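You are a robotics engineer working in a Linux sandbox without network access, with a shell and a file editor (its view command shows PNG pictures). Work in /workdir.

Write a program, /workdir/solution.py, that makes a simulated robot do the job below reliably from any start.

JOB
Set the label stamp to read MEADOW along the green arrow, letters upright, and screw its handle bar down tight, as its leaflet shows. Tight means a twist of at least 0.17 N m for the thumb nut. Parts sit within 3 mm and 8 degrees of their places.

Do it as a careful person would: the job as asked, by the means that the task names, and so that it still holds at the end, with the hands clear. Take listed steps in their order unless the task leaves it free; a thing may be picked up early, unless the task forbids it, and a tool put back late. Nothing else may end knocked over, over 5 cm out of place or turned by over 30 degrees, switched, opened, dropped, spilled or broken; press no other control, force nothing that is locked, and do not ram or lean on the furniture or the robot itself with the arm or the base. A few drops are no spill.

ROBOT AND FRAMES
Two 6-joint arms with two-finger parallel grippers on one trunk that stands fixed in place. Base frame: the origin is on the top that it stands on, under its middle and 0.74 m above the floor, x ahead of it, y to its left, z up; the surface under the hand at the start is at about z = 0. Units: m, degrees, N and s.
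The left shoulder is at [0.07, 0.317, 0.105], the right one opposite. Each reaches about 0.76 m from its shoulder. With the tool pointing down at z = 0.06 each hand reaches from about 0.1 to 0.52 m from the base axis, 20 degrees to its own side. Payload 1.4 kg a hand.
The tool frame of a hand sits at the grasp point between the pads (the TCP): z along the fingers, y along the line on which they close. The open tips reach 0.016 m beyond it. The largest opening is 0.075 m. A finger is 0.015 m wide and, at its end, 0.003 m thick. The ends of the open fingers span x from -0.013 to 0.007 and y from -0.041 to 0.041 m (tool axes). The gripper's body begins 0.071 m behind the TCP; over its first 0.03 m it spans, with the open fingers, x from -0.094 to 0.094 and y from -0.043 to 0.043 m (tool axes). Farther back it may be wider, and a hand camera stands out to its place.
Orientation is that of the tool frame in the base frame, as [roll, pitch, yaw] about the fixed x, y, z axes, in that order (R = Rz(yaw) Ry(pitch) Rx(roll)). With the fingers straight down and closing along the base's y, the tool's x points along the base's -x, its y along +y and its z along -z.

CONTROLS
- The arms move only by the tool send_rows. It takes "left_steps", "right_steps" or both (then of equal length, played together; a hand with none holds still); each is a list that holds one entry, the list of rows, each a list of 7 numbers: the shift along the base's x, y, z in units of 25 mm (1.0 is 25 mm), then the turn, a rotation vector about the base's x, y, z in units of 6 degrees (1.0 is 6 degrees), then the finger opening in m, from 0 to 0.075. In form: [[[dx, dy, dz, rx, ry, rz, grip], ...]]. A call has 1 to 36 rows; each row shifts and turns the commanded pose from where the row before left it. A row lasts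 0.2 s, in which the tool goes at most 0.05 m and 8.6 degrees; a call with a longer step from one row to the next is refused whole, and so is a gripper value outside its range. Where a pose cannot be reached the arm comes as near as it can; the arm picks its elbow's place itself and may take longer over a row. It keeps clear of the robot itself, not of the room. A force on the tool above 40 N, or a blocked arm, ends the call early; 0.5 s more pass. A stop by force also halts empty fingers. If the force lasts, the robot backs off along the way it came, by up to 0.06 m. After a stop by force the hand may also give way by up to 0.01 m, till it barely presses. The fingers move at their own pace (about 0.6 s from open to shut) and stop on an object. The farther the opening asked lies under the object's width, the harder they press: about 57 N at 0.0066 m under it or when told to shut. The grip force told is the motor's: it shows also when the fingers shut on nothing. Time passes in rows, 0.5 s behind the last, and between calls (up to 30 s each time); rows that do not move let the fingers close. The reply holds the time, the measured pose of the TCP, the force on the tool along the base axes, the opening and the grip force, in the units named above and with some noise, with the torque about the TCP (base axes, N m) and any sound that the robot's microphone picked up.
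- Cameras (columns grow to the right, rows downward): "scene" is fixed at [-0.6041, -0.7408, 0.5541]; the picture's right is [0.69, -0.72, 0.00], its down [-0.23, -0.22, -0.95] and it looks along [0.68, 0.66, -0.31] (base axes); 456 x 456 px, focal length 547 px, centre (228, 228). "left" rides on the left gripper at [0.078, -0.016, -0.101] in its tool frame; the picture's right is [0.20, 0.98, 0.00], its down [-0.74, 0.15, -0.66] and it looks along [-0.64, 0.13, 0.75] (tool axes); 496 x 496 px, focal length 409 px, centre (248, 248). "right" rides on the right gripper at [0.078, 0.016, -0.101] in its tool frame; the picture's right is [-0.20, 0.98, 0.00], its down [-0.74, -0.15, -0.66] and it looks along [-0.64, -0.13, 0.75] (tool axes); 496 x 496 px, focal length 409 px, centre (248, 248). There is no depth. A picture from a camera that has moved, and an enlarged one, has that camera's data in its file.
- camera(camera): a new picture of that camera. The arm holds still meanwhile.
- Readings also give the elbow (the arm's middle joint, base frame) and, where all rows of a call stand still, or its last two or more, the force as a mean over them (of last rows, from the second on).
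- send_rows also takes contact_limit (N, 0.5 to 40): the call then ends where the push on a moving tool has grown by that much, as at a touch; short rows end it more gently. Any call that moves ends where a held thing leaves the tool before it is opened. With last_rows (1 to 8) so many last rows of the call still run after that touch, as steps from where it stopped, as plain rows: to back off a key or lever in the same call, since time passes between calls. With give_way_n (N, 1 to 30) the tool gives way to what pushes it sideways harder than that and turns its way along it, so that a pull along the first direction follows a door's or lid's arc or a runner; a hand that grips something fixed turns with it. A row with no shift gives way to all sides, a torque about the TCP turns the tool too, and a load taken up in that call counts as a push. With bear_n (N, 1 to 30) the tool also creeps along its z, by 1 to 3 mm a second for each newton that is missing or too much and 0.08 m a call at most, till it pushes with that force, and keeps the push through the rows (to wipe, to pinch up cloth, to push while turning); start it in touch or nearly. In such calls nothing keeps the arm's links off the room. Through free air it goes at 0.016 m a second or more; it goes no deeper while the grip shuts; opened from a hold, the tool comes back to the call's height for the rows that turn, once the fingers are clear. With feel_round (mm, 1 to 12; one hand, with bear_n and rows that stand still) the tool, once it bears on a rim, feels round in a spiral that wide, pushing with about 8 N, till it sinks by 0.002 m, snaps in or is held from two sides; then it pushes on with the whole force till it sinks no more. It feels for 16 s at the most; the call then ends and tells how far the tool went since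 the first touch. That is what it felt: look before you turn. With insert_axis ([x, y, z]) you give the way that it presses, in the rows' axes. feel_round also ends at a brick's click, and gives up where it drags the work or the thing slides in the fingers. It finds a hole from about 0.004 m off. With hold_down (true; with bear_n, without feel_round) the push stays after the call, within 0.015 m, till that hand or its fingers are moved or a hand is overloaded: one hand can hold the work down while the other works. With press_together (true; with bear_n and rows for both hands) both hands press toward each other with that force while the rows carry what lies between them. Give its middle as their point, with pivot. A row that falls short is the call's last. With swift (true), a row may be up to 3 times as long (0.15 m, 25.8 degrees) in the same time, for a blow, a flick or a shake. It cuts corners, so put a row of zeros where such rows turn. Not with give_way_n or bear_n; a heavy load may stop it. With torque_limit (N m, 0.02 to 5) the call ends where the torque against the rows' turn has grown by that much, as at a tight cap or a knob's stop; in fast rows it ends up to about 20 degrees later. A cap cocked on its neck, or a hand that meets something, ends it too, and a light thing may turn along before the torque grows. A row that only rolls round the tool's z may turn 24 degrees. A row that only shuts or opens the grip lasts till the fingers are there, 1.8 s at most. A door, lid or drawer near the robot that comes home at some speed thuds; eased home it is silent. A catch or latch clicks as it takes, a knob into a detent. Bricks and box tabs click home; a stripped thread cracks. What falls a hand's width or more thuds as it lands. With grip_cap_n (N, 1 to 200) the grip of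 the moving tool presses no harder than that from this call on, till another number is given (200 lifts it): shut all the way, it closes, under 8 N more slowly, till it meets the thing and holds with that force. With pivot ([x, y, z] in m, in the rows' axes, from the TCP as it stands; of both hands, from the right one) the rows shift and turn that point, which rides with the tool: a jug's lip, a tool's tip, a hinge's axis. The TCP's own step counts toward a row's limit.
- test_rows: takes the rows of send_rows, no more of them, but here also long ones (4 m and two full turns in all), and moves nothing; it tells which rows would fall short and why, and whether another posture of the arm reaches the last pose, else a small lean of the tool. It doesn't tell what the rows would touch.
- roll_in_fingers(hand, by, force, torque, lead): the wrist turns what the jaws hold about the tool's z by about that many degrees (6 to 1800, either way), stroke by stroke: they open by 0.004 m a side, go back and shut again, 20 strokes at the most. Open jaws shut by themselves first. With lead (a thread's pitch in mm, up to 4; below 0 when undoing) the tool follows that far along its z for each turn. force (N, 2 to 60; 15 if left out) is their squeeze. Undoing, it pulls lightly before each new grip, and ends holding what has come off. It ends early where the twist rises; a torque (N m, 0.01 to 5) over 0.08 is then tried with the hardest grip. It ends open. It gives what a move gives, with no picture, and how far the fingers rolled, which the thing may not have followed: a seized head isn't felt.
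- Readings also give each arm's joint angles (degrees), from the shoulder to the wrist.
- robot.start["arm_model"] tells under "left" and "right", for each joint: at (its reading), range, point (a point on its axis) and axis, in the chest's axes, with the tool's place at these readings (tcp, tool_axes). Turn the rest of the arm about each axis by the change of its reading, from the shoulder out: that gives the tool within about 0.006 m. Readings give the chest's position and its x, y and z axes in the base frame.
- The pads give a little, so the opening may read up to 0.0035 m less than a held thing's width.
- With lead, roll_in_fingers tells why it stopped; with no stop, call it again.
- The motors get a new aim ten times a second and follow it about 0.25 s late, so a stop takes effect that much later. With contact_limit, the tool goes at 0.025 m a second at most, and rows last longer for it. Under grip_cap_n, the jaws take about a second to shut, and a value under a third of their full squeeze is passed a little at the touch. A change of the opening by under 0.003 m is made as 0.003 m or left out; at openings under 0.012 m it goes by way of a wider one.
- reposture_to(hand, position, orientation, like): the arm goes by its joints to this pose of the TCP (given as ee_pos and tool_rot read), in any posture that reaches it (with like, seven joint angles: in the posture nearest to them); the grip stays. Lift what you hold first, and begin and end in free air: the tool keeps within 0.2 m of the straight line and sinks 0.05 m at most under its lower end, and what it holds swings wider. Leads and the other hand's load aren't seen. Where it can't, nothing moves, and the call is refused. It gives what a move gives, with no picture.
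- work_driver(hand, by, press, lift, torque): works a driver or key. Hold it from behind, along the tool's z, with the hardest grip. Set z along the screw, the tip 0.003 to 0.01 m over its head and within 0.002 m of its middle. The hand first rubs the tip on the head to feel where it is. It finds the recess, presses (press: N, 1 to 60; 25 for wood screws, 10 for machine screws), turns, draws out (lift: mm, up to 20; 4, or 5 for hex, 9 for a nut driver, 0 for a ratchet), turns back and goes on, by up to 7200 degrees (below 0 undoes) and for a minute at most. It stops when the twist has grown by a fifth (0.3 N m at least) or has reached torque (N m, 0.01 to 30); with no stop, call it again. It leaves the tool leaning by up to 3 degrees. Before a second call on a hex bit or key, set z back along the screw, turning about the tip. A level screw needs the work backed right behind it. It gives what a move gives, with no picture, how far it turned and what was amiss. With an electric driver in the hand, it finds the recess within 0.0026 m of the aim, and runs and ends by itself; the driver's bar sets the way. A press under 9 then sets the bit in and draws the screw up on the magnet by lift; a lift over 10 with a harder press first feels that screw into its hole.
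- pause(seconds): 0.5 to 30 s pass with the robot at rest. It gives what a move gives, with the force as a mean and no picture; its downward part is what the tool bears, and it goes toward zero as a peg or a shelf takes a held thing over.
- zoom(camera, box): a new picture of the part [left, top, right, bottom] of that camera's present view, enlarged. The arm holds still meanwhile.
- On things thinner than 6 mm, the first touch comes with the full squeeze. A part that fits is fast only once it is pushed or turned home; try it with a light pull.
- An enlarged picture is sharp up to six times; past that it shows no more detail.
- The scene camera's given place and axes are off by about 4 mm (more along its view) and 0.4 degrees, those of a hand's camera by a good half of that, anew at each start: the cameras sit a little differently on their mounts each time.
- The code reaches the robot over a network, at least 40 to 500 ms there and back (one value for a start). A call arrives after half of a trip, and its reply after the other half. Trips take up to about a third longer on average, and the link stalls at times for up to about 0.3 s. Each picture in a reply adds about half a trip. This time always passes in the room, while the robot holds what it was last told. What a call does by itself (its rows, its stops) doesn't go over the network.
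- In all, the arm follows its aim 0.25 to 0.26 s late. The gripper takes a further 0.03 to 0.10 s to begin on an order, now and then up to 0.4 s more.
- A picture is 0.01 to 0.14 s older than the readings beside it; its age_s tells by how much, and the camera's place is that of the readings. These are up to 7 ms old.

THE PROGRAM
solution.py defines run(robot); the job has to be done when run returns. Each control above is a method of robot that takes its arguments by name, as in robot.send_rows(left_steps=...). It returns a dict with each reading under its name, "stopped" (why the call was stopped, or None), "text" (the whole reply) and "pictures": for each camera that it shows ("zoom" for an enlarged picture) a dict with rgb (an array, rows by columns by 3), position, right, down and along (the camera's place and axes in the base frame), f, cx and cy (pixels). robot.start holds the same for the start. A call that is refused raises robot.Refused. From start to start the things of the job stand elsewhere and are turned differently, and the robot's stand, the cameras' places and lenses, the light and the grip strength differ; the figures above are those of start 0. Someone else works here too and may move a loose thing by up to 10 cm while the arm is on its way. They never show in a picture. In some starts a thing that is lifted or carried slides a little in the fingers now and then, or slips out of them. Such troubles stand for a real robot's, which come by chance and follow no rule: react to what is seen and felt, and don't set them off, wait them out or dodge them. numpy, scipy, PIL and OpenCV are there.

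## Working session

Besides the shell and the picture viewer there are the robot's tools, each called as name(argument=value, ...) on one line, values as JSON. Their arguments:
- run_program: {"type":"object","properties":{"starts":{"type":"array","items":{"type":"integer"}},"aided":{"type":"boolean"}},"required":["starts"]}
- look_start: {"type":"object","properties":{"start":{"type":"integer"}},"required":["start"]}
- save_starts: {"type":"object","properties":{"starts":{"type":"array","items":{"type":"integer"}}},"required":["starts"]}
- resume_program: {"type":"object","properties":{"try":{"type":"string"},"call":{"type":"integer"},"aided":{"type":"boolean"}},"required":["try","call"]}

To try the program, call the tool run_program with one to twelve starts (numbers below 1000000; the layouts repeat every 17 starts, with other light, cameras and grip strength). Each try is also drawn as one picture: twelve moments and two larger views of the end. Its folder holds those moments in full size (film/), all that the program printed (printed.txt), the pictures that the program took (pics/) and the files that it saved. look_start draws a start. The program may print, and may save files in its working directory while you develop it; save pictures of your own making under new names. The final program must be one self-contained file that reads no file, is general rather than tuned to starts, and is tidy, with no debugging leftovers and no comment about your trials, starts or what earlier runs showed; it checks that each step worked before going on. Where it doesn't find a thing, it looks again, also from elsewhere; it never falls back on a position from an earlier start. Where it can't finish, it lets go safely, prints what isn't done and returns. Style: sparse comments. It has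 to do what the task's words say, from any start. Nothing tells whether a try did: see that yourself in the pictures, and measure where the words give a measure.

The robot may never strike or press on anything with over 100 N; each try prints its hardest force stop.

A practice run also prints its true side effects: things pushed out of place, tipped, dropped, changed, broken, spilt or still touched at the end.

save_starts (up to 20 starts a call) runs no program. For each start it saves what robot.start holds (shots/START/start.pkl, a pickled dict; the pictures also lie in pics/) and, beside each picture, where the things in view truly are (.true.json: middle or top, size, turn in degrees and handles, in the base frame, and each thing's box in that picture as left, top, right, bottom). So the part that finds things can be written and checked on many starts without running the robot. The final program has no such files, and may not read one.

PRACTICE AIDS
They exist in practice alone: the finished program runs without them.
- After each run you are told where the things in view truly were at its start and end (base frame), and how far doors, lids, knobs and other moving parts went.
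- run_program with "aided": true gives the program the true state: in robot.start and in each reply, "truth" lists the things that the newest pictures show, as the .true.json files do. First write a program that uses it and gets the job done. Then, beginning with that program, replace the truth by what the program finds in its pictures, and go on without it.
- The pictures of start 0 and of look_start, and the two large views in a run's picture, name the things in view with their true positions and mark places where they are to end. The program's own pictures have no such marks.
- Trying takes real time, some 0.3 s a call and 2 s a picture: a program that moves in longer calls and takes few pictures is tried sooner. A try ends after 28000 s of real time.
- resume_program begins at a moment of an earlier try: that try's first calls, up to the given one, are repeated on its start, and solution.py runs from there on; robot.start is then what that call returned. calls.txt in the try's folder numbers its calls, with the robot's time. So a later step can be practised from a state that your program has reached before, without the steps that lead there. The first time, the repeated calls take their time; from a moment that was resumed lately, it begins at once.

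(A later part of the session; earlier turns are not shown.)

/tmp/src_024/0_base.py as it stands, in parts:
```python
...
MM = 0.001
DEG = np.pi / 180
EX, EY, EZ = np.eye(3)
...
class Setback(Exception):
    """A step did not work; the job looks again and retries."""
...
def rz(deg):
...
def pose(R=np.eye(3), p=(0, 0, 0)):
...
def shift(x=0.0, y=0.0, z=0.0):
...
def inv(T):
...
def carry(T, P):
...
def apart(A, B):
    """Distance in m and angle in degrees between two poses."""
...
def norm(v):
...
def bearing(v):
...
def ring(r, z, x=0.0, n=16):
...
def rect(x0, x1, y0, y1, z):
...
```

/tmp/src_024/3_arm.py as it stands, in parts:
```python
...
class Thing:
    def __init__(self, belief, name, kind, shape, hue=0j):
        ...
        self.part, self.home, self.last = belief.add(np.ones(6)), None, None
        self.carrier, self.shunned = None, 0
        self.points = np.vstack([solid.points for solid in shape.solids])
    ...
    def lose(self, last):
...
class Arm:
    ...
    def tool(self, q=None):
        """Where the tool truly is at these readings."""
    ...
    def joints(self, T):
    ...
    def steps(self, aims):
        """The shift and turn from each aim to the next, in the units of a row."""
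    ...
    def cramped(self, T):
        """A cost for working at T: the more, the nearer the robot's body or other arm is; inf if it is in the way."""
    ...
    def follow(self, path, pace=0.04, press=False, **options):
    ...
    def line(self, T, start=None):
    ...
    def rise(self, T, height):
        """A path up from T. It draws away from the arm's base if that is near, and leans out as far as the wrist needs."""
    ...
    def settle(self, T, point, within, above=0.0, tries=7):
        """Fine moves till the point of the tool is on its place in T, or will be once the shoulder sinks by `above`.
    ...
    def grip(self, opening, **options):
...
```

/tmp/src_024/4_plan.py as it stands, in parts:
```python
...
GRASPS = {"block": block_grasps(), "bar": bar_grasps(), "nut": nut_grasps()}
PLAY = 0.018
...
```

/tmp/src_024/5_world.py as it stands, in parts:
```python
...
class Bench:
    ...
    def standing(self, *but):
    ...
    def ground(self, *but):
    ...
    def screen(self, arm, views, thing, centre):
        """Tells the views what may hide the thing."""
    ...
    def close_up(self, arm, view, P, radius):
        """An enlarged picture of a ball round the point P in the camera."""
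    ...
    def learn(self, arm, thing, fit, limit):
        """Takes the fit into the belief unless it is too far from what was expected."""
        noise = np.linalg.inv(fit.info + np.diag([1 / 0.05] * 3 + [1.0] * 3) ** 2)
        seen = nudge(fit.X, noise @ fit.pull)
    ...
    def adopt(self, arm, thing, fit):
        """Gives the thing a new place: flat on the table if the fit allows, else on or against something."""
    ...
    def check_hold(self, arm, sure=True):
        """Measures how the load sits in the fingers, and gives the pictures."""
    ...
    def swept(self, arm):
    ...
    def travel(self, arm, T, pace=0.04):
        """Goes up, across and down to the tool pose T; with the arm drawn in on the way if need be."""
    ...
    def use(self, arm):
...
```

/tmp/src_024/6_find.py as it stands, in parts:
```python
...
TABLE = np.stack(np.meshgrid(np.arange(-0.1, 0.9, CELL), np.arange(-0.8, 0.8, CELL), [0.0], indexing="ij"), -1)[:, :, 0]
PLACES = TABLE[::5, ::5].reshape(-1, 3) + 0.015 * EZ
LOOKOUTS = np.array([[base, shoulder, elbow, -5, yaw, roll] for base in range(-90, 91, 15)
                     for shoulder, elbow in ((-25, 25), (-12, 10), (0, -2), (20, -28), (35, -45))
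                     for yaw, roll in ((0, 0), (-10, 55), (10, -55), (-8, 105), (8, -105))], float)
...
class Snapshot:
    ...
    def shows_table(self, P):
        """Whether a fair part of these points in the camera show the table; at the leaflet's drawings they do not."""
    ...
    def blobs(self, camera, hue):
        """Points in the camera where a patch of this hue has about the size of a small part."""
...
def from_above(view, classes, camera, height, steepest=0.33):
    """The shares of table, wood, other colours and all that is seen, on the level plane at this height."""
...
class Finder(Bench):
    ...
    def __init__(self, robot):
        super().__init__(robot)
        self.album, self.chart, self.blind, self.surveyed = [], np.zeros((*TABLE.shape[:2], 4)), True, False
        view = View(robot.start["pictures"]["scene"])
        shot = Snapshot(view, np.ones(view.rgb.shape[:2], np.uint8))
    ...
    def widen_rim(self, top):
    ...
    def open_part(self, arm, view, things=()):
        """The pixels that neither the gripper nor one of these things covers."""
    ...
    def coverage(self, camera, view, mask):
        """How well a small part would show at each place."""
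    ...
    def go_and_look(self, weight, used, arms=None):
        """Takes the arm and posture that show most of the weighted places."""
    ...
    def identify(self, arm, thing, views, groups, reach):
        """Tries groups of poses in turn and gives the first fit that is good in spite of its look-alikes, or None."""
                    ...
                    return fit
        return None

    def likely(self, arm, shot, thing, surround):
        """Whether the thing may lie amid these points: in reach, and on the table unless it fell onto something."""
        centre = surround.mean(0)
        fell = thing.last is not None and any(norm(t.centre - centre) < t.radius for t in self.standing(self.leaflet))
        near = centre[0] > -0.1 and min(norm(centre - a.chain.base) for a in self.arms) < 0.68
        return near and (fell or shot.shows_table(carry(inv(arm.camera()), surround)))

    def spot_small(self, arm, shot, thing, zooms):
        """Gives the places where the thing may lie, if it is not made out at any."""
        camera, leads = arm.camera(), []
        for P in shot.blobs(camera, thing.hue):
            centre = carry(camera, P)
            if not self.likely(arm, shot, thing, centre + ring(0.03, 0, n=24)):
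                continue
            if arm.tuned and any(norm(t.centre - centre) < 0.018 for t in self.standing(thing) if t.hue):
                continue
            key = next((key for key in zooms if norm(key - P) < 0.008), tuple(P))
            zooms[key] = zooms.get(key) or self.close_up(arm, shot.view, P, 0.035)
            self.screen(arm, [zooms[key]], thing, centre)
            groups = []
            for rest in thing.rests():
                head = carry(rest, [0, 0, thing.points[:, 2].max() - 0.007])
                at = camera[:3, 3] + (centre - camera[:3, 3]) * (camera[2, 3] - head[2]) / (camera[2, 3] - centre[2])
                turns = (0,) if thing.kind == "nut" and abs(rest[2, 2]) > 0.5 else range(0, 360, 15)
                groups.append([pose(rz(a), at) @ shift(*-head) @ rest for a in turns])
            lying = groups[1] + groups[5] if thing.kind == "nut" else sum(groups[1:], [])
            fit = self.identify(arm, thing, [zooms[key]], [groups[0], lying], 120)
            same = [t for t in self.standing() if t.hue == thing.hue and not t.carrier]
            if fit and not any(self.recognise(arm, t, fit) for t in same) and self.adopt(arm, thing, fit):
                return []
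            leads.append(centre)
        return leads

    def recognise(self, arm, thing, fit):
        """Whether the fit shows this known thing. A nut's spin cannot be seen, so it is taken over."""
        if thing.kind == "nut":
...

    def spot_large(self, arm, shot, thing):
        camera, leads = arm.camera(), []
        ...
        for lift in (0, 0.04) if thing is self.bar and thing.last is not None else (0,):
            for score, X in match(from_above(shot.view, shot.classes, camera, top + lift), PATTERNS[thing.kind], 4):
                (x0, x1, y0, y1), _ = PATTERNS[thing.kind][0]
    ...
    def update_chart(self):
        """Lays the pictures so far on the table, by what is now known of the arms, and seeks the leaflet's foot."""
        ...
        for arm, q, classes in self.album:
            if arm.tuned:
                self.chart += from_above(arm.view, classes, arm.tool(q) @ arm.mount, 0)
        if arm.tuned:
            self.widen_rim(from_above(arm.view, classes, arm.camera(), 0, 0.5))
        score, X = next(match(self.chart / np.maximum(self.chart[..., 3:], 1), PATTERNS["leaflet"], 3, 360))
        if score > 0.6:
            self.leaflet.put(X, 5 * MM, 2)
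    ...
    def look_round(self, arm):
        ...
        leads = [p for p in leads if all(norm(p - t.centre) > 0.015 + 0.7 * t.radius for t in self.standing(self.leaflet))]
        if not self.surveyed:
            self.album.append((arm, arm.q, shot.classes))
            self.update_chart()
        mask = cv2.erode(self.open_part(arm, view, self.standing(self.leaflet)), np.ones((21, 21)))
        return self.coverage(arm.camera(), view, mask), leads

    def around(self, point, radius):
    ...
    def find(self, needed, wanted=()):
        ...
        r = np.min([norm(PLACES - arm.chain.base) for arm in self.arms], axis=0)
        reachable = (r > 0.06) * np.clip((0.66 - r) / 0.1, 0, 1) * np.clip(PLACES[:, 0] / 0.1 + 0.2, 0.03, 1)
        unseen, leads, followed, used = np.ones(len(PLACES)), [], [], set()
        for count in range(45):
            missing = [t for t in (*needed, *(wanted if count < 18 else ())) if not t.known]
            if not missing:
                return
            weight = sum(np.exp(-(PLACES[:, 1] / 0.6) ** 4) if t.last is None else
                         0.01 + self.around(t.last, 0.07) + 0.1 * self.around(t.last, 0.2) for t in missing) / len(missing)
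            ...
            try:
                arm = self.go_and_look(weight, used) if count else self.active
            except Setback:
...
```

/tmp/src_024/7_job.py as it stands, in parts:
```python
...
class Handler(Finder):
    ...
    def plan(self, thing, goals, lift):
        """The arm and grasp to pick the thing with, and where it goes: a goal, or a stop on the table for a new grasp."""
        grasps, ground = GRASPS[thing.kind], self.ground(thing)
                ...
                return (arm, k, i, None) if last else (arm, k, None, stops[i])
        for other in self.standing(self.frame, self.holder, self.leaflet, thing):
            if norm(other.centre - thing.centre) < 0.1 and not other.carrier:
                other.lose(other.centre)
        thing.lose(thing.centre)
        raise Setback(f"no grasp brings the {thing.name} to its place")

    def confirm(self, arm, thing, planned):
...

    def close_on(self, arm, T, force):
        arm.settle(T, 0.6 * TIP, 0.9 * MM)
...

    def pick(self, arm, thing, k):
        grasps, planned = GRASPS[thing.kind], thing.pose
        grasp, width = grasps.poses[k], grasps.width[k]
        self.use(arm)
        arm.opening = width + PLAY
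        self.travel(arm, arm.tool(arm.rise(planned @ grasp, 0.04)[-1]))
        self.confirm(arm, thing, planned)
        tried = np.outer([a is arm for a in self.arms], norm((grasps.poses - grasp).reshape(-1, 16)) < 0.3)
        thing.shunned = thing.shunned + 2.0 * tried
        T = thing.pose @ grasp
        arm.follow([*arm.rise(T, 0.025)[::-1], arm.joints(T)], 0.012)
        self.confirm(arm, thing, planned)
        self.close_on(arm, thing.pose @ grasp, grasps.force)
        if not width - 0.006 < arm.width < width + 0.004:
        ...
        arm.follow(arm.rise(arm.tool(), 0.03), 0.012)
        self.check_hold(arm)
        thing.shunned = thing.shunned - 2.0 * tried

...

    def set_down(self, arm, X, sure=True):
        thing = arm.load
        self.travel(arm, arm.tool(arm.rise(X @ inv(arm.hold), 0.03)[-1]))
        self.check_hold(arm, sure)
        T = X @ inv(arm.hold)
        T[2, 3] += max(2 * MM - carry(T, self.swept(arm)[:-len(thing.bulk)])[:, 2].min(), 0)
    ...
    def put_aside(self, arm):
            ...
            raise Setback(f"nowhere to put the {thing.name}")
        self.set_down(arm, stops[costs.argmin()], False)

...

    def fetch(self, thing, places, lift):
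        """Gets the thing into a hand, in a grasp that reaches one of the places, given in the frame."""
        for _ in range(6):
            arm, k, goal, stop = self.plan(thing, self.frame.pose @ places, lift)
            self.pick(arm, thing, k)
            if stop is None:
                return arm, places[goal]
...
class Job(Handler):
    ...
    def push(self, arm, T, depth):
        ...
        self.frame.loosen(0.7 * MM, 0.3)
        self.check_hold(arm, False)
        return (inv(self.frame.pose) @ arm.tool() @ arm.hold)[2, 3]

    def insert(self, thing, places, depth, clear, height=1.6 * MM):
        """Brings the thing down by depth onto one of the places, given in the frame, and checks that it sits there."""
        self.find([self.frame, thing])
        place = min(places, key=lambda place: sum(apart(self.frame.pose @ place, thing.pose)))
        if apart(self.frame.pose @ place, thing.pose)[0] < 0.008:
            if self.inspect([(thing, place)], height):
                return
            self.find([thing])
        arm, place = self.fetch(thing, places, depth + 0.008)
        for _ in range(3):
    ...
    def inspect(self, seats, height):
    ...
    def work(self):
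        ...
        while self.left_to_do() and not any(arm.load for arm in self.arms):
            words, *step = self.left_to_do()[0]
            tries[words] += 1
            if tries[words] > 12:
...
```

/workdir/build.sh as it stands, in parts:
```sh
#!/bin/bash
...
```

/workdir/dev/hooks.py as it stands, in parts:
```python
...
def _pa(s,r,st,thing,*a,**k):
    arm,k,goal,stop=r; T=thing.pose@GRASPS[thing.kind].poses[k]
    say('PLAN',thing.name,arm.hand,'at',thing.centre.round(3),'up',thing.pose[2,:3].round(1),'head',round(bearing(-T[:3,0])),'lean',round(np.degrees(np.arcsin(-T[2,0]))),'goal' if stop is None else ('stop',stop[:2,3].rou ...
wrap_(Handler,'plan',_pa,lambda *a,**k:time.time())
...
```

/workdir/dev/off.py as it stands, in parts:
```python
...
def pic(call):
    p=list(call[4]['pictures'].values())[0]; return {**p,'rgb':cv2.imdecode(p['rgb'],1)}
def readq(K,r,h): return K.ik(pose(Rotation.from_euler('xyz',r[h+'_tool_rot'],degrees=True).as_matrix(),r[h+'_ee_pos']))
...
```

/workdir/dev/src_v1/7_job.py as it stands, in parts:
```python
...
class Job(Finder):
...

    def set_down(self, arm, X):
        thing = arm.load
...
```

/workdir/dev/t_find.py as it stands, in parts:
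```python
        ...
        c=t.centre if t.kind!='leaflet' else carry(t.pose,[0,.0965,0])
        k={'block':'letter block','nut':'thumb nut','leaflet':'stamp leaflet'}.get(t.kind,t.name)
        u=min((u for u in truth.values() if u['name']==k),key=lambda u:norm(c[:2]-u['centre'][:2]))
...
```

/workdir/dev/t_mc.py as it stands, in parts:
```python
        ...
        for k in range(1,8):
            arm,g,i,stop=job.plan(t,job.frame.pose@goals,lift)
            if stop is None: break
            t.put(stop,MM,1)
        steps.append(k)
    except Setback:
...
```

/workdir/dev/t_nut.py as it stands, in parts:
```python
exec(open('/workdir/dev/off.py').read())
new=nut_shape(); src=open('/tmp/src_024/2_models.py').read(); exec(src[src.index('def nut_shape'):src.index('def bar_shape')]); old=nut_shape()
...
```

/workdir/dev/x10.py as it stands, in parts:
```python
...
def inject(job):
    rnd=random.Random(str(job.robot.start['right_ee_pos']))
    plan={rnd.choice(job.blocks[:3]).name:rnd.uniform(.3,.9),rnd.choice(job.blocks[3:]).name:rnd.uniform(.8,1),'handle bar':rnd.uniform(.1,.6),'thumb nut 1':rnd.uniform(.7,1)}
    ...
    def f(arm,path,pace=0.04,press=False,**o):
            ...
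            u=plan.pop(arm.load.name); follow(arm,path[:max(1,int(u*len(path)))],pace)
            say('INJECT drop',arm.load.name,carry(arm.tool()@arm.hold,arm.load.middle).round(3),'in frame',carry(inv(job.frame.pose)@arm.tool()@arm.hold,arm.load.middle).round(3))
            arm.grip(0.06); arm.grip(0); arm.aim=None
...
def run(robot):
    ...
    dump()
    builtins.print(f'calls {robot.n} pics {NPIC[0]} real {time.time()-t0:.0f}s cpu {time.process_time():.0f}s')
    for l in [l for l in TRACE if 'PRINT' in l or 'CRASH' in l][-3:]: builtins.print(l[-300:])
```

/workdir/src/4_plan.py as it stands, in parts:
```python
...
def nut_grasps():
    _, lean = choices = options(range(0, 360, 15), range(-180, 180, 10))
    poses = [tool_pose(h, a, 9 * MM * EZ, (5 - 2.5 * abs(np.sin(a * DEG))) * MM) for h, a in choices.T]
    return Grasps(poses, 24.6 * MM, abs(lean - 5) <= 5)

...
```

View /workdir/m1.png

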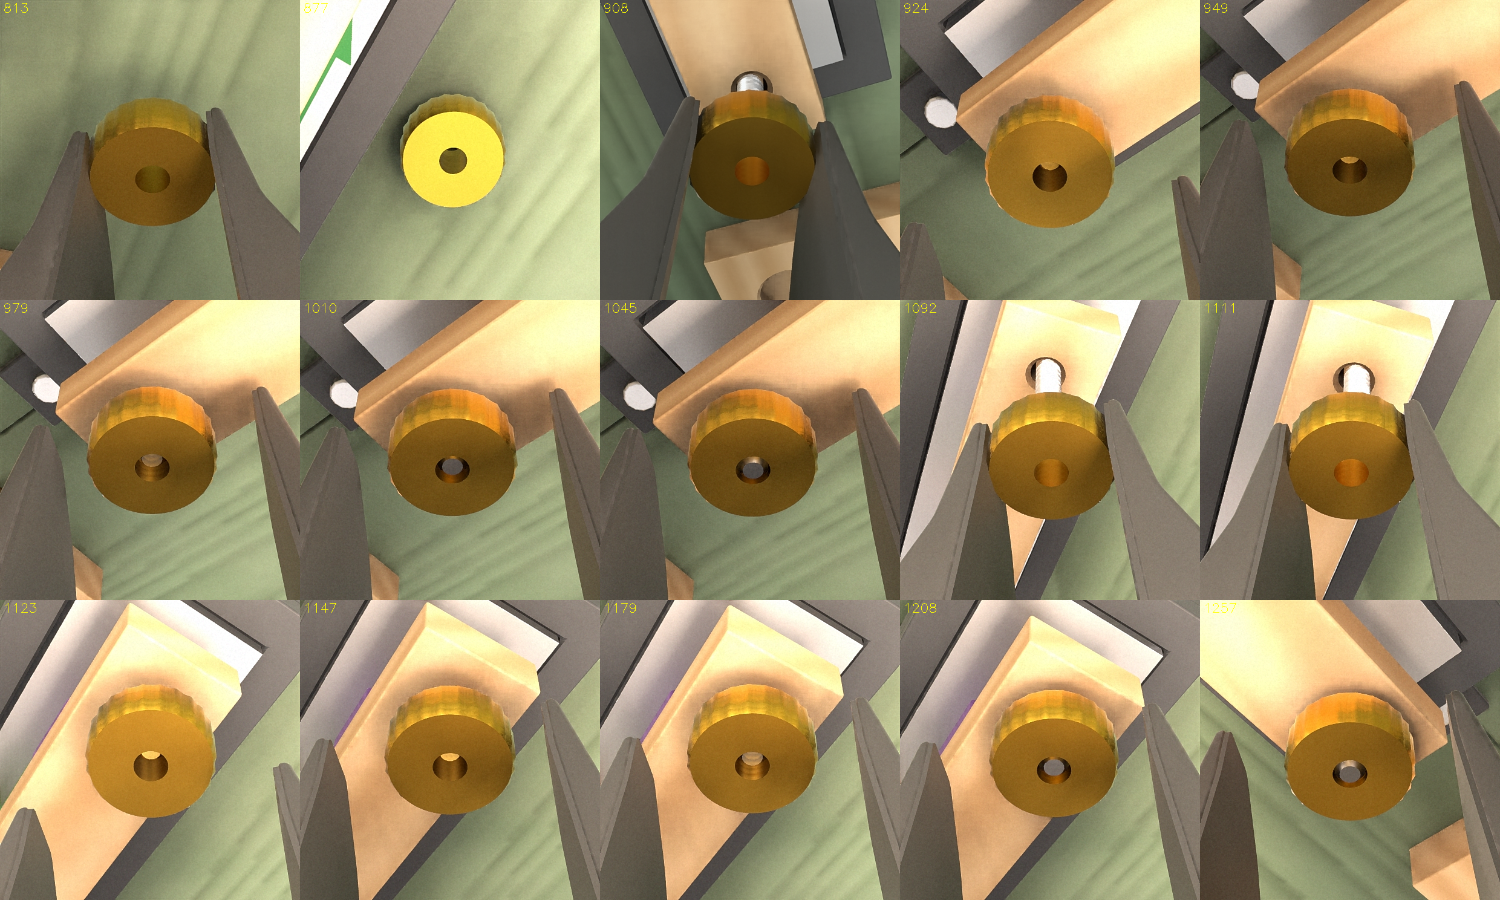

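```bash
cd /workdir && cat > /tmp/a.py <<'E'
exec(open('/workdir/dev/off.py').read())
st,L,C=load('runs/024_start80')
ims=[]
for n in C:
    r=C[n][4]
    if 211<n<400 and r.get('pictures') and C[n][2]=='camera':
        t=[t for t in (r.get('truth') or []) if t['name']=='letter block' and t['centre'][0]<.08]
        p=pic(C[n]); v=View(p); uv=v.project(carry(inv(v.told),np.array([.042,-.166,.01])))
        if v.inside(uv):
            print(n,C[n][3],uv.round(),t[:1]); im=p['rgb'][...,::-1].copy(); cv2.circle(im,tuple(np.int32(uv)),30,(0,0,255)); cv2.putText(im,str(n),(5,20),0,.7,(0,255,255)); ims.append(cv2.resize(im,(330,330)))
ims=ims[:8]+[ims[0]*0]*(8-len(ims))
cv2.imwrite('m1.png',np.vstack([np.hstack(ims[i:i+4]) for i in (0,4)]))
E
python3 /tmp/a.py; grep "lookout\|SETB" runs/024_start80/trace.txt | awk -F'[][ ]' '$2>=205 && $2<=392' | cut -c1-100 | head -50
```

```text
299 {'camera': 'right'} [472. 327.] [{'name': 'letter block', 'centre': [0.042, -0.166, 0.01], 'size': [0.02, 0.024, 0.034], 'yaw': 180.0, 'tilt': 90, 'foot_top_z': [0.0, 0.02]}]
327 {'camera': 'right'} [439. 307.] [{'name': 'letter block', 'centre': [0.042, -0.166, 0.01], 'size': [0.02, 0.024, 0.034], 'yaw': 180.0, 'tilt': 90, 'foot_top_z': [0.0, 0.02]}]
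331 {'camera': 'right'} [404. 335.] [{'name': 'letter block', 'centre': [0.042, -0.166, 0.01], 'size': [0.02, 0.024, 0.034], 'yaw': 180.0, 'tilt': 90, 'foot_top_z': [0.0, 0.02]}]
335 {'camera': 'right'} [487. 201.] [{'name': 'letter block', 'centre': [0.042, -0.166, 0.01], 'size': [0.02, 0.024, 0.034], 'yaw': 180.0, 'tilt': 90, 'foot_top_z': [0.0, 0.02]}]
[210 350s] SETBACK injected slip
[211 352s] SETBACK the letter A slipped out
[218 361s] lookout right [  30.   -0.   -2.   -5.    8. -105.]
[222 367s] lookout right [ 30.   0.  -2.  -5.  10. -55.]
[226 372s] lookout right [30.  0. -2. -5.  0. -0.]
[230 377s] lookout right [45. -0. -2. -5.  0.  0.]
[234 383s] lookout right [ 30. -12.  10.  -5. -10.  55.]
[238 387s] lookout right [ 45. -11.  10.  -5. -10.  56.]
[242 392s] lookout right [ 30.   0.  -2.  -5. -10.  55.]
[246 397s] lookout right [ 30.   0.  -2.  -5.  -8. 105.]
[250 402s] lookout right [ 15.  -0.  -2.  -5.  -8. 105.]
[254 406s] lookout right [ -0.   0.  -2.  -5.  -8. 104.]
[258 414s] lookout right [15. -0. -2. -5.  0.  0.]
[262 418s] lookout right [ 30. -13.  10.  -5.   0.   0.]
[266 423s] lookout right [ 45. -12.  10.  -5.  -0.  -0.]
[270 429s] lookout right [ 45. -12.  10.  -5.  10. -55.]
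[274 433s] lookout right [ 30. -11.  10.  -5.  10. -55.]
[278 438s] lookout right [ 15. -12.  10.  -5.  10. -55.]
[282 442s] lookout right [ 15.   0.  -2.  -5.  10. -55.]
[286 447s] lookout right [ 45.  -0.  -2.  -5.  10. -55.]
[290 455s] lookout right [ 45.   0.  -2.  -5. -10.  55.]
[294 460s] lookout right [ 45.   0.  -2.  -5.  -8. 105.]
[298 465s] lookout right [ 30. -12.  10.  -5.  -8. 105.]
[302 472s] lookout right [ 15. -25.  25.  -5. -10.  55.]
[306 476s] lookout right [ 30. -24.  25.  -5. -10.  55.]
[310 480s] lookout right [ 15. -12.  10.  -5. -10.  55.]
[314 486s] lookout right [ 15. -12.  10.  -5.   0.   0.]
[318 494s] lookout right [  0. -12.  10.  -5.  -8. 105.]
[322 498s] lookout right [ 15. -12.  10.  -5.  -8. 105.]
[326 504s] lookout right [ 45. -12.  10.  -5.  -8. 106.]
[330 508s] lookout right [ 30. -25.  25.  -5.  -8. 105.]
[334 514s] lookout right [ 60. -25.  25.  -5. -10.  55.]
[338 518s] lookout right [ 60. -12.  10.  -5. -10.  54.]
[342 528s] lookout right [  45.   20.  -28.   -5.    8. -105.]
[346 534s] lookout right [ 30.  20. -28.  -5.  10. -55.]
[350 539s] lookout right [  30.   20.  -28.   -5.    8. -105.]
[354 544s] lookout right [  15.   20.  -28.   -5.    8. -105.]
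[358 549s] lookout right [  15.    0.   -2.   -5.    8. -105.]
[362 554s] lookout right [  45.   -1.   -2.   -5.    8. -105.]
[366 558s] lookout right [  30.  -12.   10.   -5.    8. -105.]
[370 564s] lookout right [ 45. -25.  25.  -5.  10. -55.]
[374 568s] lookout right [ 60. -12.  10.  -6.  10. -55.]
[378 574s] lookout right [ 60. -12.  10.  -5.   0.   0.]
[382 579s] lookout right [60.  0. -2. -5. -0. -1.]
[386 586s] lookout right [ 45.  20. -28.  -5.  -8. 105.]
[390 591s] lookout right [ 30.  20. -28.  -5.  -8. 105.]
[391 591s] SETBACK cannot find the letter A
```

View /workdir/m1.png

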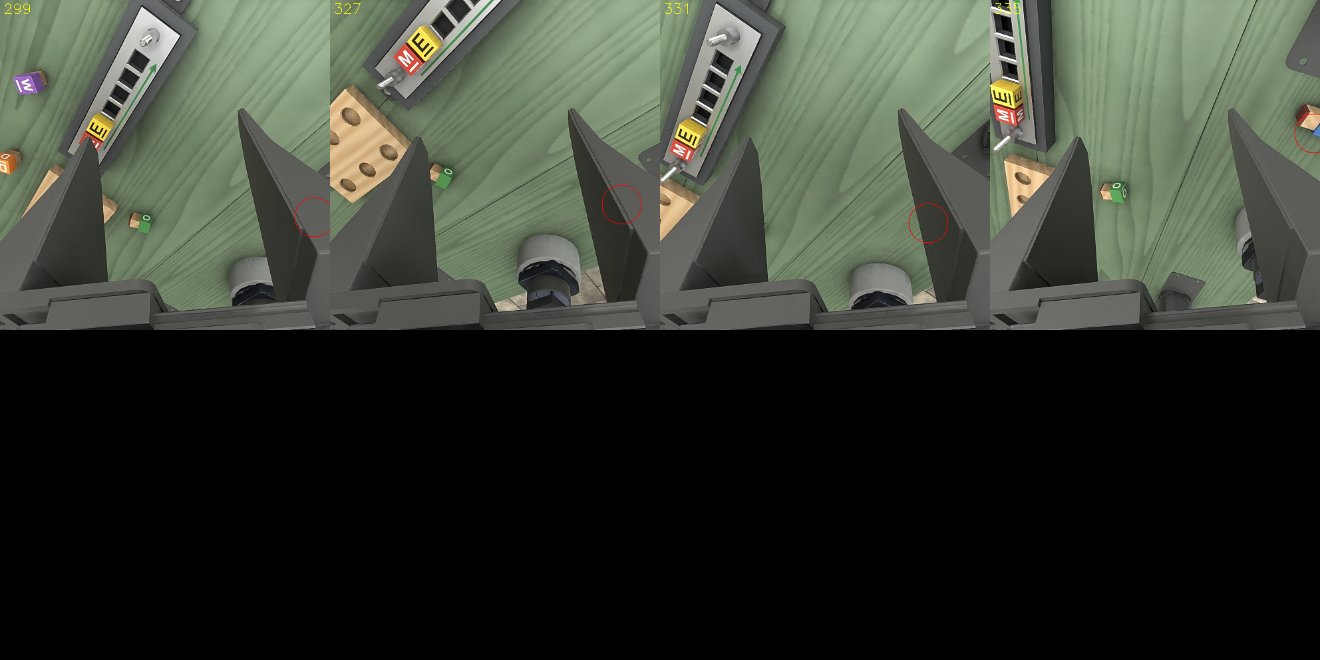

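```bash
cd /workdir && cat > /tmp/a.py <<'E'
exec(open('/workdir/dev/sim.py').read())
job=layout(12); job.rim=rect(-.12,.72,-.8,.8,0); ground=job.ground()
def cover(LO):
    best=np.zeros(len(PLACES))
    for arm in job.arms:
        mask = cv2.erode(job.open_part(arm, arm.view), np.ones((31, 31)))
        poses, points = np.array([arm.tool(q) for q in LO]), job.swept(arm)
        free = (ground.room(poses, points, 20) > 0.03) & (ground.overhang(poses, points) == 0)
        for i in np.flatnonzero(free): best=np.maximum(best,job.coverage(poses[i] @ arm.mount, arm.view, mask))
    im=top(job); 
    for p,b in zip(PLACES,best):
        if b<.5: cv2.circle(im,(int((.75-p[1])*700),int((.8-p[0])*700)),4,(0,0,255) if b<.05 else (0,180,255),-1)
    return im
a=job.arms[0]
for q in ([0,-25,25,-5,0,0],[0,-40,50,-5,0,0],[0,-55,55,-5,0,0],[0,-50,40,-5,0,0],[0,-12,10,-5,0,0],[0,35,-45,-5,0,0]): print(q,a.tool(np.array(q,float))[:3,3]-a.chain.base)
L2=np.array([[base, shoulder, elbow, -5, yaw, roll] for base in range(-120, 121, 15)
                     for shoulder, elbow in ((-42,42),(-25, 25), (-12, 10), (0, -2), (20, -28), (35, -45))
                     for yaw, roll in ((0, 0), (-10, 55), (10, -55), (-8, 105), (8, -105))], float)
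cv2.imwrite('p.png',cv2.resize(np.vstack([cover(LOOKOUTS),cover(L2)]),None,fx=.8,fy=.8,interpolation=cv2.INTER_AREA))
E
python3 /tmp/a.py
```

```text
[0, -25, 25, -5, 0, 0] [0.131 0.    0.161]
[0, -40, 50, -5, 0, 0] [0.037 0.    0.088]
[0, -55, 55, -5, 0, 0] [0.026 0.    0.073]
[0, -50, 40, -5, 0, 0] [0.068 0.    0.133]
[0, -12, 10, -5, 0, 0] [0.193 0.    0.188]
[0, 35, -45, -5, 0, 0] [0.422 0.    0.179]
```

View /workdir/p.png

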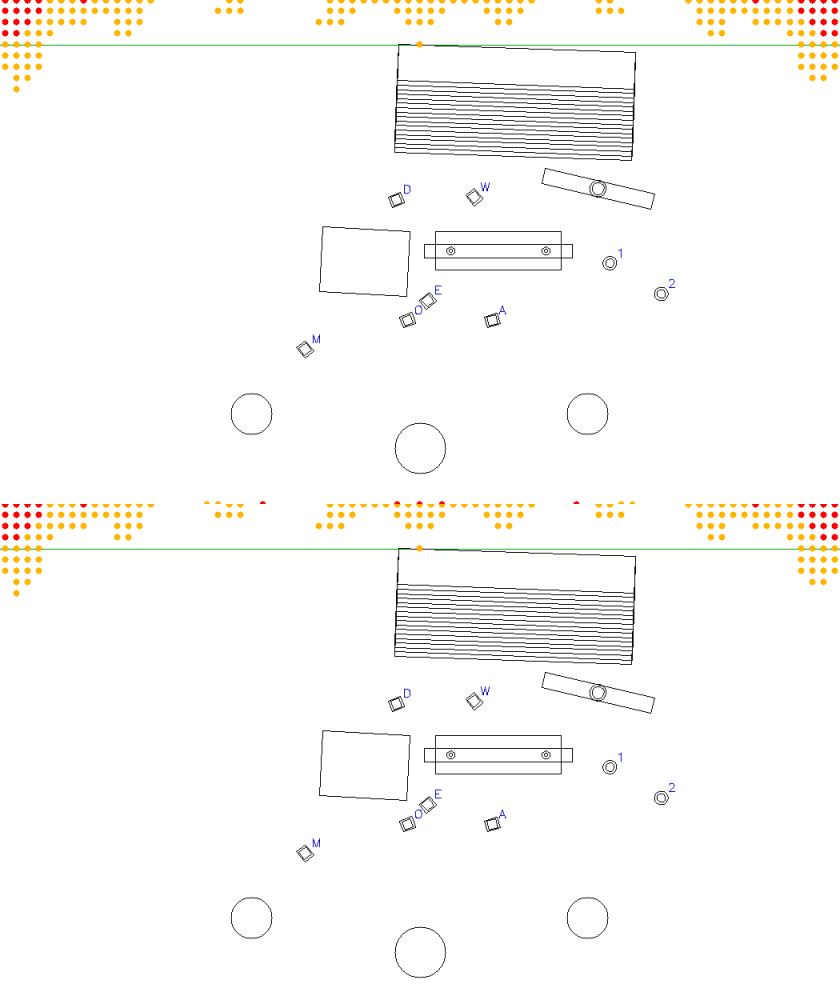

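```bash
cd /workdir && python3 - <<'E'
exec(open('/tmp/sub.py').read())
# nut grasps that keep the fingertips off the table when the nut lies upside down
sub('4_plan.py','''    _, lean = choices = options(range(0, 360, 15), range(-180, 180, 10))
    poses = [tool_pose(h, a, 9 * MM * EZ, (5 - 2.5 * abs(np.sin(a * DEG))) * MM) for h, a in choices.T]
    return''','''    heading, lean = options(range(0, 360, 15), range(-180, 180, 10))
    slope, below = np.sin(lean * DEG), abs(lean) > 90
    depth, aside = np.where(below, 3 - 1.7 * abs(slope), 5 - 2.5 * abs(slope)), below * 5.5 * slope
    poses = [tool_pose(h, a, 9 * MM * EZ, d * MM, s * MM) for h, a, d, s in zip(heading, lean, depth, aside)]
    return''')
# spin of a nut
sub('5_world.py','''        noise = np.linalg.inv(fit.info''','''        if thing.kind == "nut":  # its spin cannot be seen
            fit.spin(bearing((inv(fit.X) @ inv(arm.camera()) @ thing.pose)[:3, 0]))
        noise = np.linalg.inv(fit.info''')
s=open('src/6_find.py').read()
a=s.index('    def likely'); b=s.index('    def spot_large')
s=s[:a]+'''    def fell_on(self, thing, centre):
        """Whether the thing may have come to lie on or against another one here."""
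        return thing.last is not None and any(norm(t.centre - centre) < t.radius + 0.02 for t in self.standing(self.leaflet))

    def likely(self, arm, shot, thing, surround):
        """Whether the thing may lie amid these points: in reach, and on the table unless it fell onto something."""
        centre = surround.mean(0)
        near = centre[0] > -0.1 and min(norm(centre - a.chain.base) for a in self.arms) < 0.68
        return near and (self.fell_on(thing, centre) or shot.shows_table(carry(inv(arm.camera()), surround)))

    def guesses(self, thing, eye, centre):
        """Groups of poses, the likelier first, in which the thing's head would show in line with this point."""
        def spun(rest, lift=0.0, step=15):
            head = carry(rest, [0, 0, thing.points[:, 2].max() - 0.007])
            at = eye + (centre - eye) * (eye[2] - head[2] - lift) / (eye[2] - centre[2])
            turns = (0,) if thing.kind == "nut" and abs(rest[2, 2]) > 0.99 else range(0, 360, step)
            return [pose(rz(a), at) @ shift(*-head) @ rest for a in turns]

        rests = thing.rests() if thing.kind == "block" else [thing.rests()[i] for i in (0, 1, 5)]
        yield spun(rests[0])
        yield [X for rest in rests[1:] for X in spun(rest)]
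        if self.fell_on(thing, centre):
            yield [X for rest in rests for X in spun(rest, 0.04)]
            tilts = [pose(turn(a)) for turn in (rx, ry) for a in (-30, 30)]
            yield [X for rest in rests for tilt in tilts for X in spun(tilt @ rest, 0.025, 24)]

    def spot_small(self, arm, shot, thing, zooms):
        """Gives the places where the thing may lie, if it is not made out at any."""
        camera, leads = arm.camera(), []
        for P in shot.blobs(camera, thing.hue):
            centre = carry(camera, P)
            if not self.likely(arm, shot, thing, centre + ring(0.03, 0, n=24)):
                continue
            others = [carry(inv(camera), t.centre) for t in self.standing(thing) if t.hue]
            if arm.tuned and any(norm(np.cross(Q, P / norm(P))) < 0.012 for Q in others):
                continue
            key = next((key for key in zooms if norm(key - P) < 0.008), tuple(P))
            zooms[key] = zooms.get(key) or self.close_up(arm, shot.view, P, 0.035)
            self.screen(arm, [zooms[key]], thing, centre)
            fit = self.identify(arm, thing, [zooms[key]], self.guesses(thing, camera[:3, 3], centre), 120)
            same = [t for t in self.standing() if t.hue == thing.hue]
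            if fit and not any(self.learn(arm, t, fit, 30) for t in same) and self.adopt(arm, thing, fit):
                return []
            leads.append(centre)
        return leads

'''+s[b:]
open('src/6_find.py','w').write(s)
sub('6_find.py','''        return self.coverage(arm.camera(), view, mask), leads
''','''        shown = [self.coverage(arm.camera(), view, part) for part in (mask, 0.7 * shot.mask)]
        return np.maximum(*shown), leads
''')
E
grep -n "fell\b" src/6_find.py; sed -n 1,40p dev/t_find.py
```

```text
150:        """Whether the thing may lie amid these points: in reach, and on the table unless it fell onto something."""
exec(open('/workdir/dev/off.py').read())
import os
os.makedirs('/tmp/o',exist_ok=True); os.chdir('/tmp/o')
exec(open('/workdir/dev/hooks.py').read())
class Fake:
    Refused=ValueError
    def __init__(s,st): s.start=st; s.n=0; s.t=0
    def camera(s,camera): return {**s.call[4],'pictures':{camera:pic(s.call)}}
    def zoom(s,camera,box):
        c=np.array(box).reshape(2,2).mean(0)
        for z in s.zooms:
            if norm(np.array(z[3]['box']).reshape(2,2).mean(0)-c)<12: return {'pictures':{'zoom':pic(z)}}
        p=pic(s.call); l,t,r,b=box; k=448/(r-l); say('fakezoom')
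        return {'pictures':{'zoom':{**p,'rgb':cv2.resize(p['rgb'][t:b,l:r],None,fx=k,fy=k,interpolation=cv2.INTER_CUBIC),'f':p['f']*k,'cx':(p['cx']-l)*k,'cy':(p['cy']-t)*k}}}
for S in sys.argv[1:]:
    st,L,C=load(f'/workdir/runs/{S.split(":")[0]}'); R=Fake(st); RB[0]=R; TRACE.clear()
    for f in glob.glob('*.jpg'): os.remove(f)
    job=Job(R); A={a.hand:a for a in job.arms}
    for e in L:
        if e[0]=='mount': A[e[1]].mount=e[2]
    calls=[e for e in L if e[0]=='call'][:int((S+':999').split(':')[1])]; truth={}
    t0=time.time()
    for i,e in enumerate(calls):
        if e[2] not in('zoom','camera','test_rows'):
            for a in job.arms: a.note(e[4])
        if e[2]=='camera' and i>1:
            R.call,R.n,R.zooms=e,e[1],[]
            for z in calls[i+1:]:
                if z[2]!='zoom': break
                R.zooms.append(z)
            for t in e[4]['truth']: truth[(t['name'],*t['centre'])]=t
            say('LEADS',np.round(job.look_round(A[e[3]['camera']])[1],2).tolist())
    open(f'/tmp/o/trace{S}.txt','w').write('\n'.join(TRACE))
    out=[]
    for t in job.things:
        if not t.known: out.append(t.name+' MISSING'); continue
        c=t.centre if t.kind!='leaflet' else carry(t.pose,[0,.0965,0])
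        k={'block':'letter block','nut':'thumb nut','leaflet':'stamp leaflet'}.get(t.kind,t.name)
        u=min((u for u in truth.values() if u['name']==k),key=lambda u:norm(c[:2]-u['centre'][:2]))
        out.append(f"{t.name.split()[-1]} {norm(c[:2]-u['centre'][:2])/MM:.0f}mm {(bearing(t.pose[:3,0])-u['yaw']+180)%360-180:.0f}"+('' if t.pose[2,2]>.99 else ' LYING'))
```

```bash
cd /workdir && python3 - <<'E'
exec(open('/tmp/sub.py').read())
sub('6_find.py','P / norm(P))) < 0.012','P / norm(P))) < 0.014')
sub('6_find.py','''        if not self.surveyed:
            self.album.append((arm, arm.q, shot.classes))
            self.update_chart()
''','''        if arm.tuned:
            self.widen_rim(from_above(view, shot.classes, arm.camera(), 0, 0.5))
        if not self.surveyed:
            self.album.append((arm, arm.q, shot.classes))
            self.update_chart()
''')
sub('6_find.py','''        if arm.tuned:
            self.widen_rim(from_above(arm.view, classes, arm.camera(), 0, 0.5))
        score, X''','''        score, X''')
sub('6_find.py','''        unseen, leads, followed, used = np.ones(len(PLACES)), [], [], set()
''','''        unseen, leads, followed = np.ones(len(PLACES)), [], []
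''')
sub('6_find.py','''            if not missing:
                return
''','''            if not missing:
                return self.searched.clear()
''')
sub('6_find.py','arm = self.go_and_look(weight, used) if count','arm = self.go_and_look(weight, self.searched) if count')
sub('6_find.py','''        self.album, self.chart, self.blind, self.surveyed = [], np.zeros((*TABLE.shape[:2], 4)), True, False
''','''        self.album, self.chart, self.searched = [], np.zeros((*TABLE.shape[:2], 4)), set()
        self.blind, self.surveyed = True, False
''')
sub('6_find.py','np.clip(PLACES[:, 0] / 0.1 + 0.2, 0.03, 1)','np.clip(PLACES[:, 0] / 0.1 + 0.2, 0.1, 1)')
sub('3_arm.py','self.carrier, self.shunned = None, 0','self.carrier, self.shunned, self.stuck = None, 0, False')
sub('7_job.py','''        """The arm and grasp to pick the thing with, and where it goes: a goal, or a stop on the table for a new grasp."""''',
'''        """The arm and grasp to pick the thing with, and where it goes: a goal, or a stop for a new grasp. Or None."""''')
sub('7_job.py','''        for other in self.standing(self.frame, self.holder, self.leaflet, thing):
            if norm(other.centre - thing.centre) < 0.1 and not other.carrier:
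                other.lose(other.centre)
        thing.lose(thing.centre)
        raise Setback(f"no grasp brings the {thing.name} to its place")
''','''        return None

    def drag(self, thing):
        """Draws a thing that no grasp reaches into the open, with the fingertips on its top."""
        ground, planned = self.ground(thing), thing.pose
        P = carry(planned, thing.points)
        top = P[P[:, 2] > P[:, 2].max() - 2 * MM].mean(0)
        tips = np.array([tool_pose(h, a, top, 0, -6.5 * MM * np.sign(a))
                         for h, a in options(range(0, 360, 15), range(-40, 51, 10)).T])
        moves = np.array([shift(*rz(a) @ EX * length) for a in range(0, 360, 15) for length in (0.025, 0.045)])
        costs = grasp_costs(self.arms, Grasps(tips, 0.008 - PLAY), np.array([shift(), *moves]), ground, 0.012)
        costs, outline = costs[1:] + costs[0], (top + ring(1, 0)) * [1, 1, 0]
        for cost, move in zip(costs, moves):
            way = np.array([shift(*u * move[:3, 3]) @ planned for u in (0.25, 0.5, 0.75, 1)])
            reach = min(norm(top + move[:3, 3] - arm.chain.base) for arm in self.arms)
            cost += 30 * np.mean(np.subtract(*ground.under(way, thing.bulk, ground.grown[2])) < -2 * MM) * 10
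            cost += 40 * np.mean([ground.under(move, ring(r, 0) + top, ground.grown[6])[1] > 0 for r in (0.03, 0.045)])
            cost += 200 * max(abs(reach - 0.32) - 0.12, 0)
        for _ in range(40):
            m, a, k = np.unravel_index(costs.argmin(), costs.shape)
            if np.isinf(costs[m, a, k]):
                break
            arm, touch = self.arms[a], inv(planned) @ tips[k]
            self.use(arm)
            arm.opening = 0.008
            if np.isinf(arm.cramped(tips[k])):
                costs[:, a, k] = np.inf
            elif np.isinf(arm.cramped(moves[m] @ tips[k])):
                costs[m, a, k] = np.inf
            else:
                self.approach(arm, thing, shift(z=3 * MM) @ tips[k])
                arm.settle(shift(z=3 * MM) @ thing.pose @ touch, TIP, 1.5 * MM)
                T = shift(z=-4 * MM) @ thing.pose @ touch
                arm.follow([*arm.line(T), *arm.line(moves[m] @ T, T)], 0.004, press=True)
                thing.lose(carry(moves[m], thing.centre))
                return arm.follow(arm.rise(arm.tool(), 0.04), 0.012)
''')
sub('7_job.py','''    def close_on(self''','''    def approach(self, arm, thing, T):
        """Brings the empty hand down to T, looking twice whether the thing is still there."""
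        planned = thing.pose
        self.travel(arm, arm.tool(arm.rise(T, 0.04)[-1]))
        self.confirm(arm, thing, planned)
        T = thing.pose @ inv(planned) @ T
        arm.follow([*arm.rise(T, 0.025)[::-1], arm.joints(T)], 0.012)
        self.confirm(arm, thing, planned)

    def close_on(self''')
sub('7_job.py','''    def pick(self, arm, thing, k):
        grasps, planned = GRASPS[thing.kind], thing.pose
''','''    def pick(self, arm, thing, k, sure):
        grasps = GRASPS[thing.kind]
''')
sub('7_job.py','''        self.travel(arm, arm.tool(arm.rise(planned @ grasp, 0.04)[-1]))
        self.confirm(arm, thing, planned)
        tried = np.outer([a is arm for a in self.arms], norm((grasps.poses - grasp).reshape(-1, 16)) < 0.3)
        thing.shunned = thing.shunned + 2.0 * tried
        T = thing.pose @ grasp
        arm.follow([*arm.rise(T, 0.025)[::-1], arm.joints(T)], 0.012)
        self.confirm(arm, thing, planned)
''','''        tried = np.outer([a is arm for a in self.arms], norm((grasps.poses - grasp).reshape(-1, 16)) < 0.3)
        thing.shunned = thing.shunned + 2.0 * tried
        self.approach(arm, thing, thing.pose @ grasp)
''')
sub('7_job.py','''        self.check_hold(arm)
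        thing.shunned =''','''        self.check_hold(arm, sure)
        thing.shunned =''')
sub('7_job.py','def set_down(self, arm, X, sure=True):','def set_down(self, arm, X):')
sub('7_job.py','''        self.check_hold(arm, sure)
        T = X @''','''        self.check_hold(arm, False)
        T = X @''')
sub('7_job.py','self.set_down(arm, stops[costs.argmin()], False)','self.set_down(arm, stops[costs.argmin()])')
sub('7_job.py','''            arm, k, goal, stop = self.plan(thing, self.frame.pose @ places, lift)
            self.pick(arm, thing, k)
''','''            plan = self.plan(thing, self.frame.pose @ places, lift)
            if not plan:
                self.make_room(thing)
                break
            arm, k, goal, stop = plan
            self.pick(arm, thing, k, stop is None)
''')
sub('7_job.py','''    def fetch(self''','''    def make_room(self, thing):
        """At first only has the thing and its neighbours looked at anew; the next time, drags it."""
        thing.stuck = not thing.stuck
        if not thing.stuck:
            return self.drag(thing)
        for other in [t for t in self.parts if t.known and not t.carrier and norm(t.centre - thing.centre) < 0.1]:
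            other.lose(other.centre)
        self.find([thing], self.parts)

    def fetch(self''')
sub('7_job.py','''        self.find([self.frame, thing])
        place = min(places, key=lambda place: sum(apart(self.frame.pose @ place, thing.pose)))
        if apart(self.frame.pose @ place, thing.pose)[0] < 0.008:
            if self.inspect([(thing, place)], height):
                return
            self.find([thing])
''','''        self.find([self.frame])
        for _ in range(2):  # it may be there already, if it slipped out just above
            X = inv(self.frame.pose) @ (thing.pose if thing.known else shift(*thing.last))
            place = min(places, key=lambda place: apart(place, X) @ np.array([1, 1e-5]))
            if norm((place - X)[:2, 3]) < (0.006 if thing.known else 0.03) and self.inspect([(thing, place)], height):
                return
            if thing.known:
                break
            self.find([thing])
''')
sub('7_job.py','''            words, *step = self.left_to_do()[0]
''','''            steps = self.left_to_do()
            letters = [step for step in steps if step[1] == steps[0][1] == self.set_letter]
            words, *step = min(letters or steps[:1], key=lambda step: tries[step[0]] // 3)
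''')
sub('7_job.py','''            cost += 30 * np.mean(np.subtract(*ground.under(way, thing.bulk, ground.grown[2])) < -2 * MM) * 10
''','''            cost += 300 * np.mean(np.subtract(*ground.under(way, thing.bulk, ground.grown[2])) < -2 * MM)
''')
sub('7_job.py','''        costs, outline = costs[1:] + costs[0], (top + ring(1, 0)) * [1, 1, 0]
''','''        costs = costs[1:] + costs[0]
''')
sub('dev/t_mc.py','''            arm,g,i,stop=job.plan(t,job.frame.pose@goals,lift)
''','''            p=job.plan(t,job.frame.pose@goals,lift)
            if not p: raise Setback
            arm,g,i,stop=p
''')
sub('dev/hooks.py','''    arm,k,goal,stop=r; T''','''    if not r: return say('PLAN none',thing.name,thing.centre.round(3),thing.pose[2,:3].round(1))
    arm,k,goal,stop=r; T''')
sub('dev/hooks.py',"'goal' if stop is None","f'w{GRASPS[thing.kind].width[k]/MM:.0f}','goal' if stop is None")
E
rm -f /tmp/mc_*; export OMP_NUM_THREADS=1 OPENBLAS_NUM_THREADS=1; (timeout 560 python3 dev/t_mc.py nut 1 60 > /tmp/o1.txt &  timeout 560 python3 dev/t_mc.py nut 2 60 > /tmp/o2.txt; wait); cat /tmp/o1.txt /tmp/o2.txt
```

```text
FAIL 53 layout 11 thumb nut 1 [ 0.521 -0.002] [ 0.  0. -1.] step 1 r 0.55
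FAIL 54 layout 10 thumb nut 1 [ 0.466 -0.005] [1. 0. 0.] step 1 r 0.5
nut 2 of 60 fail; steps [ 0 18  8 30  2] 2.5s each
FAIL 4 layout 6 thumb nut 1 [ 0.277 -0.286] [-1.  0.  0.] step 1 r 0.22
FAIL 13 layout 14 thumb nut 2 [ 0.627 -0.281] [-1.  0.  0.] step 1 r 0.57
nut 2 of 60 fail; steps [ 0 26  6 23  3] 2.2s each
```

```bash
cd /workdir && cat > dev/x11.py <<'E'
import random
def tell(job,t):
    k={'block':'letter block','nut':'thumb nut'}.get(t.kind,t.name); c=t.centre if t.known else t.last
    T=[u for u in (job.robot.truth or []) if u['name']==k]
    if T: u=min(T,key=lambda u:norm(c-u['centre'])); say('TRUTH',t.name,t.known,c.round(3),u['centre'],'tilt',u['tilt'])
def persist(job,*step,n=7):
    for i in range(n):
        if job.attempt(*step): return i
        any(job.attempt(job.free_hands) for _ in range(3))
    return 'FAILED'
def lay(job,t,rest):
    g=GRASPS[t.kind]; keep=g.final; g.final=keep|True
    try:
        job.find([t]); goals=job.stops(t,job.ground(t),[t.rests()[rest]],90)
        arm,place=job.fetch(t,inv(job.frame.pose)@goals,0.012); job.set_down(arm,job.frame.pose@place)
    finally: g.final=keep
    tell(job,t); t.lose(t.centre); t.shunned=0
def drop(job,t,rnd):
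    job.find([t]); arm,place=job.fetch(t,job.pocket(t)[None],.025)
    X=job.frame.pose@pose(rz(rnd.uniform(-20,20)),[place[0,3]+rnd.uniform(-.015,.015),rnd.uniform(-.018,.018),rnd.uniform(.03,.045)])
    job.travel(arm,X@inv(arm.hold)); say('INJECT drop',t.name); arm.grip(.06); arm.grip(0); arm.aim=None
    raise Setback('injected slip')
def dragtest(job,t):
    job.find([t]); a=t.centre; up=t.pose[2,:3].round(1); job.drag(t); want=t.last-a; job.find([t]); RES.append(f'drag {t.name} {up} want {(want[:2]/MM).round()} got {((t.centre-a)[:2]/MM).round()} {t.pose[2,:3].round(1)}')
RES=[]
def scenario(job):
    rnd=random.Random(str(job.robot.start['right_ee_pos'])); B=job.blocks; n=job.nuts[0]
    RES.append(f'survey {persist(job,job.survey)}')
    persist(job,dragtest,job,B[5],n=1); persist(job,dragtest,job,job.nuts[1],n=1)
    persist(job,lay,job,B[4],rnd.choice([1,2,3,4]),n=2); persist(job,dragtest,job,B[4],n=1)
    for b in rnd.sample(B[:4],3):
        persist(job,drop,job,b,rnd,n=1); RES.append(f'dropped {b.name} {persist(job,job.set_letter,b)}')
    persist(job,lay,job,job.bar,rnd.choice([1,2]),n=2); RES.append(f'lying bar {persist(job,job.set_bar)}')
    persist(job,lay,job,n,5,n=3); RES.append(f'flipped nut {persist(job,job.set_nut,n)}')
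def run(robot):
    robot=Proxy(robot); t0=time.time()
    try: scenario(Job(robot))
    except Exception: say('CRASH',traceback.format_exc())
    dump()
    builtins.print(f'calls {robot.n} pics {NPIC[0]} real {time.time()-t0:.0f}s cpu {time.process_time():.0f}s'); builtins.print('\n'.join(RES))
    for l in [l for l in TRACE if 'CRASH' in l][-3:]: builtins.print(l[-400:])
E
./build.sh x11
```

```text
2021 solution.py
```

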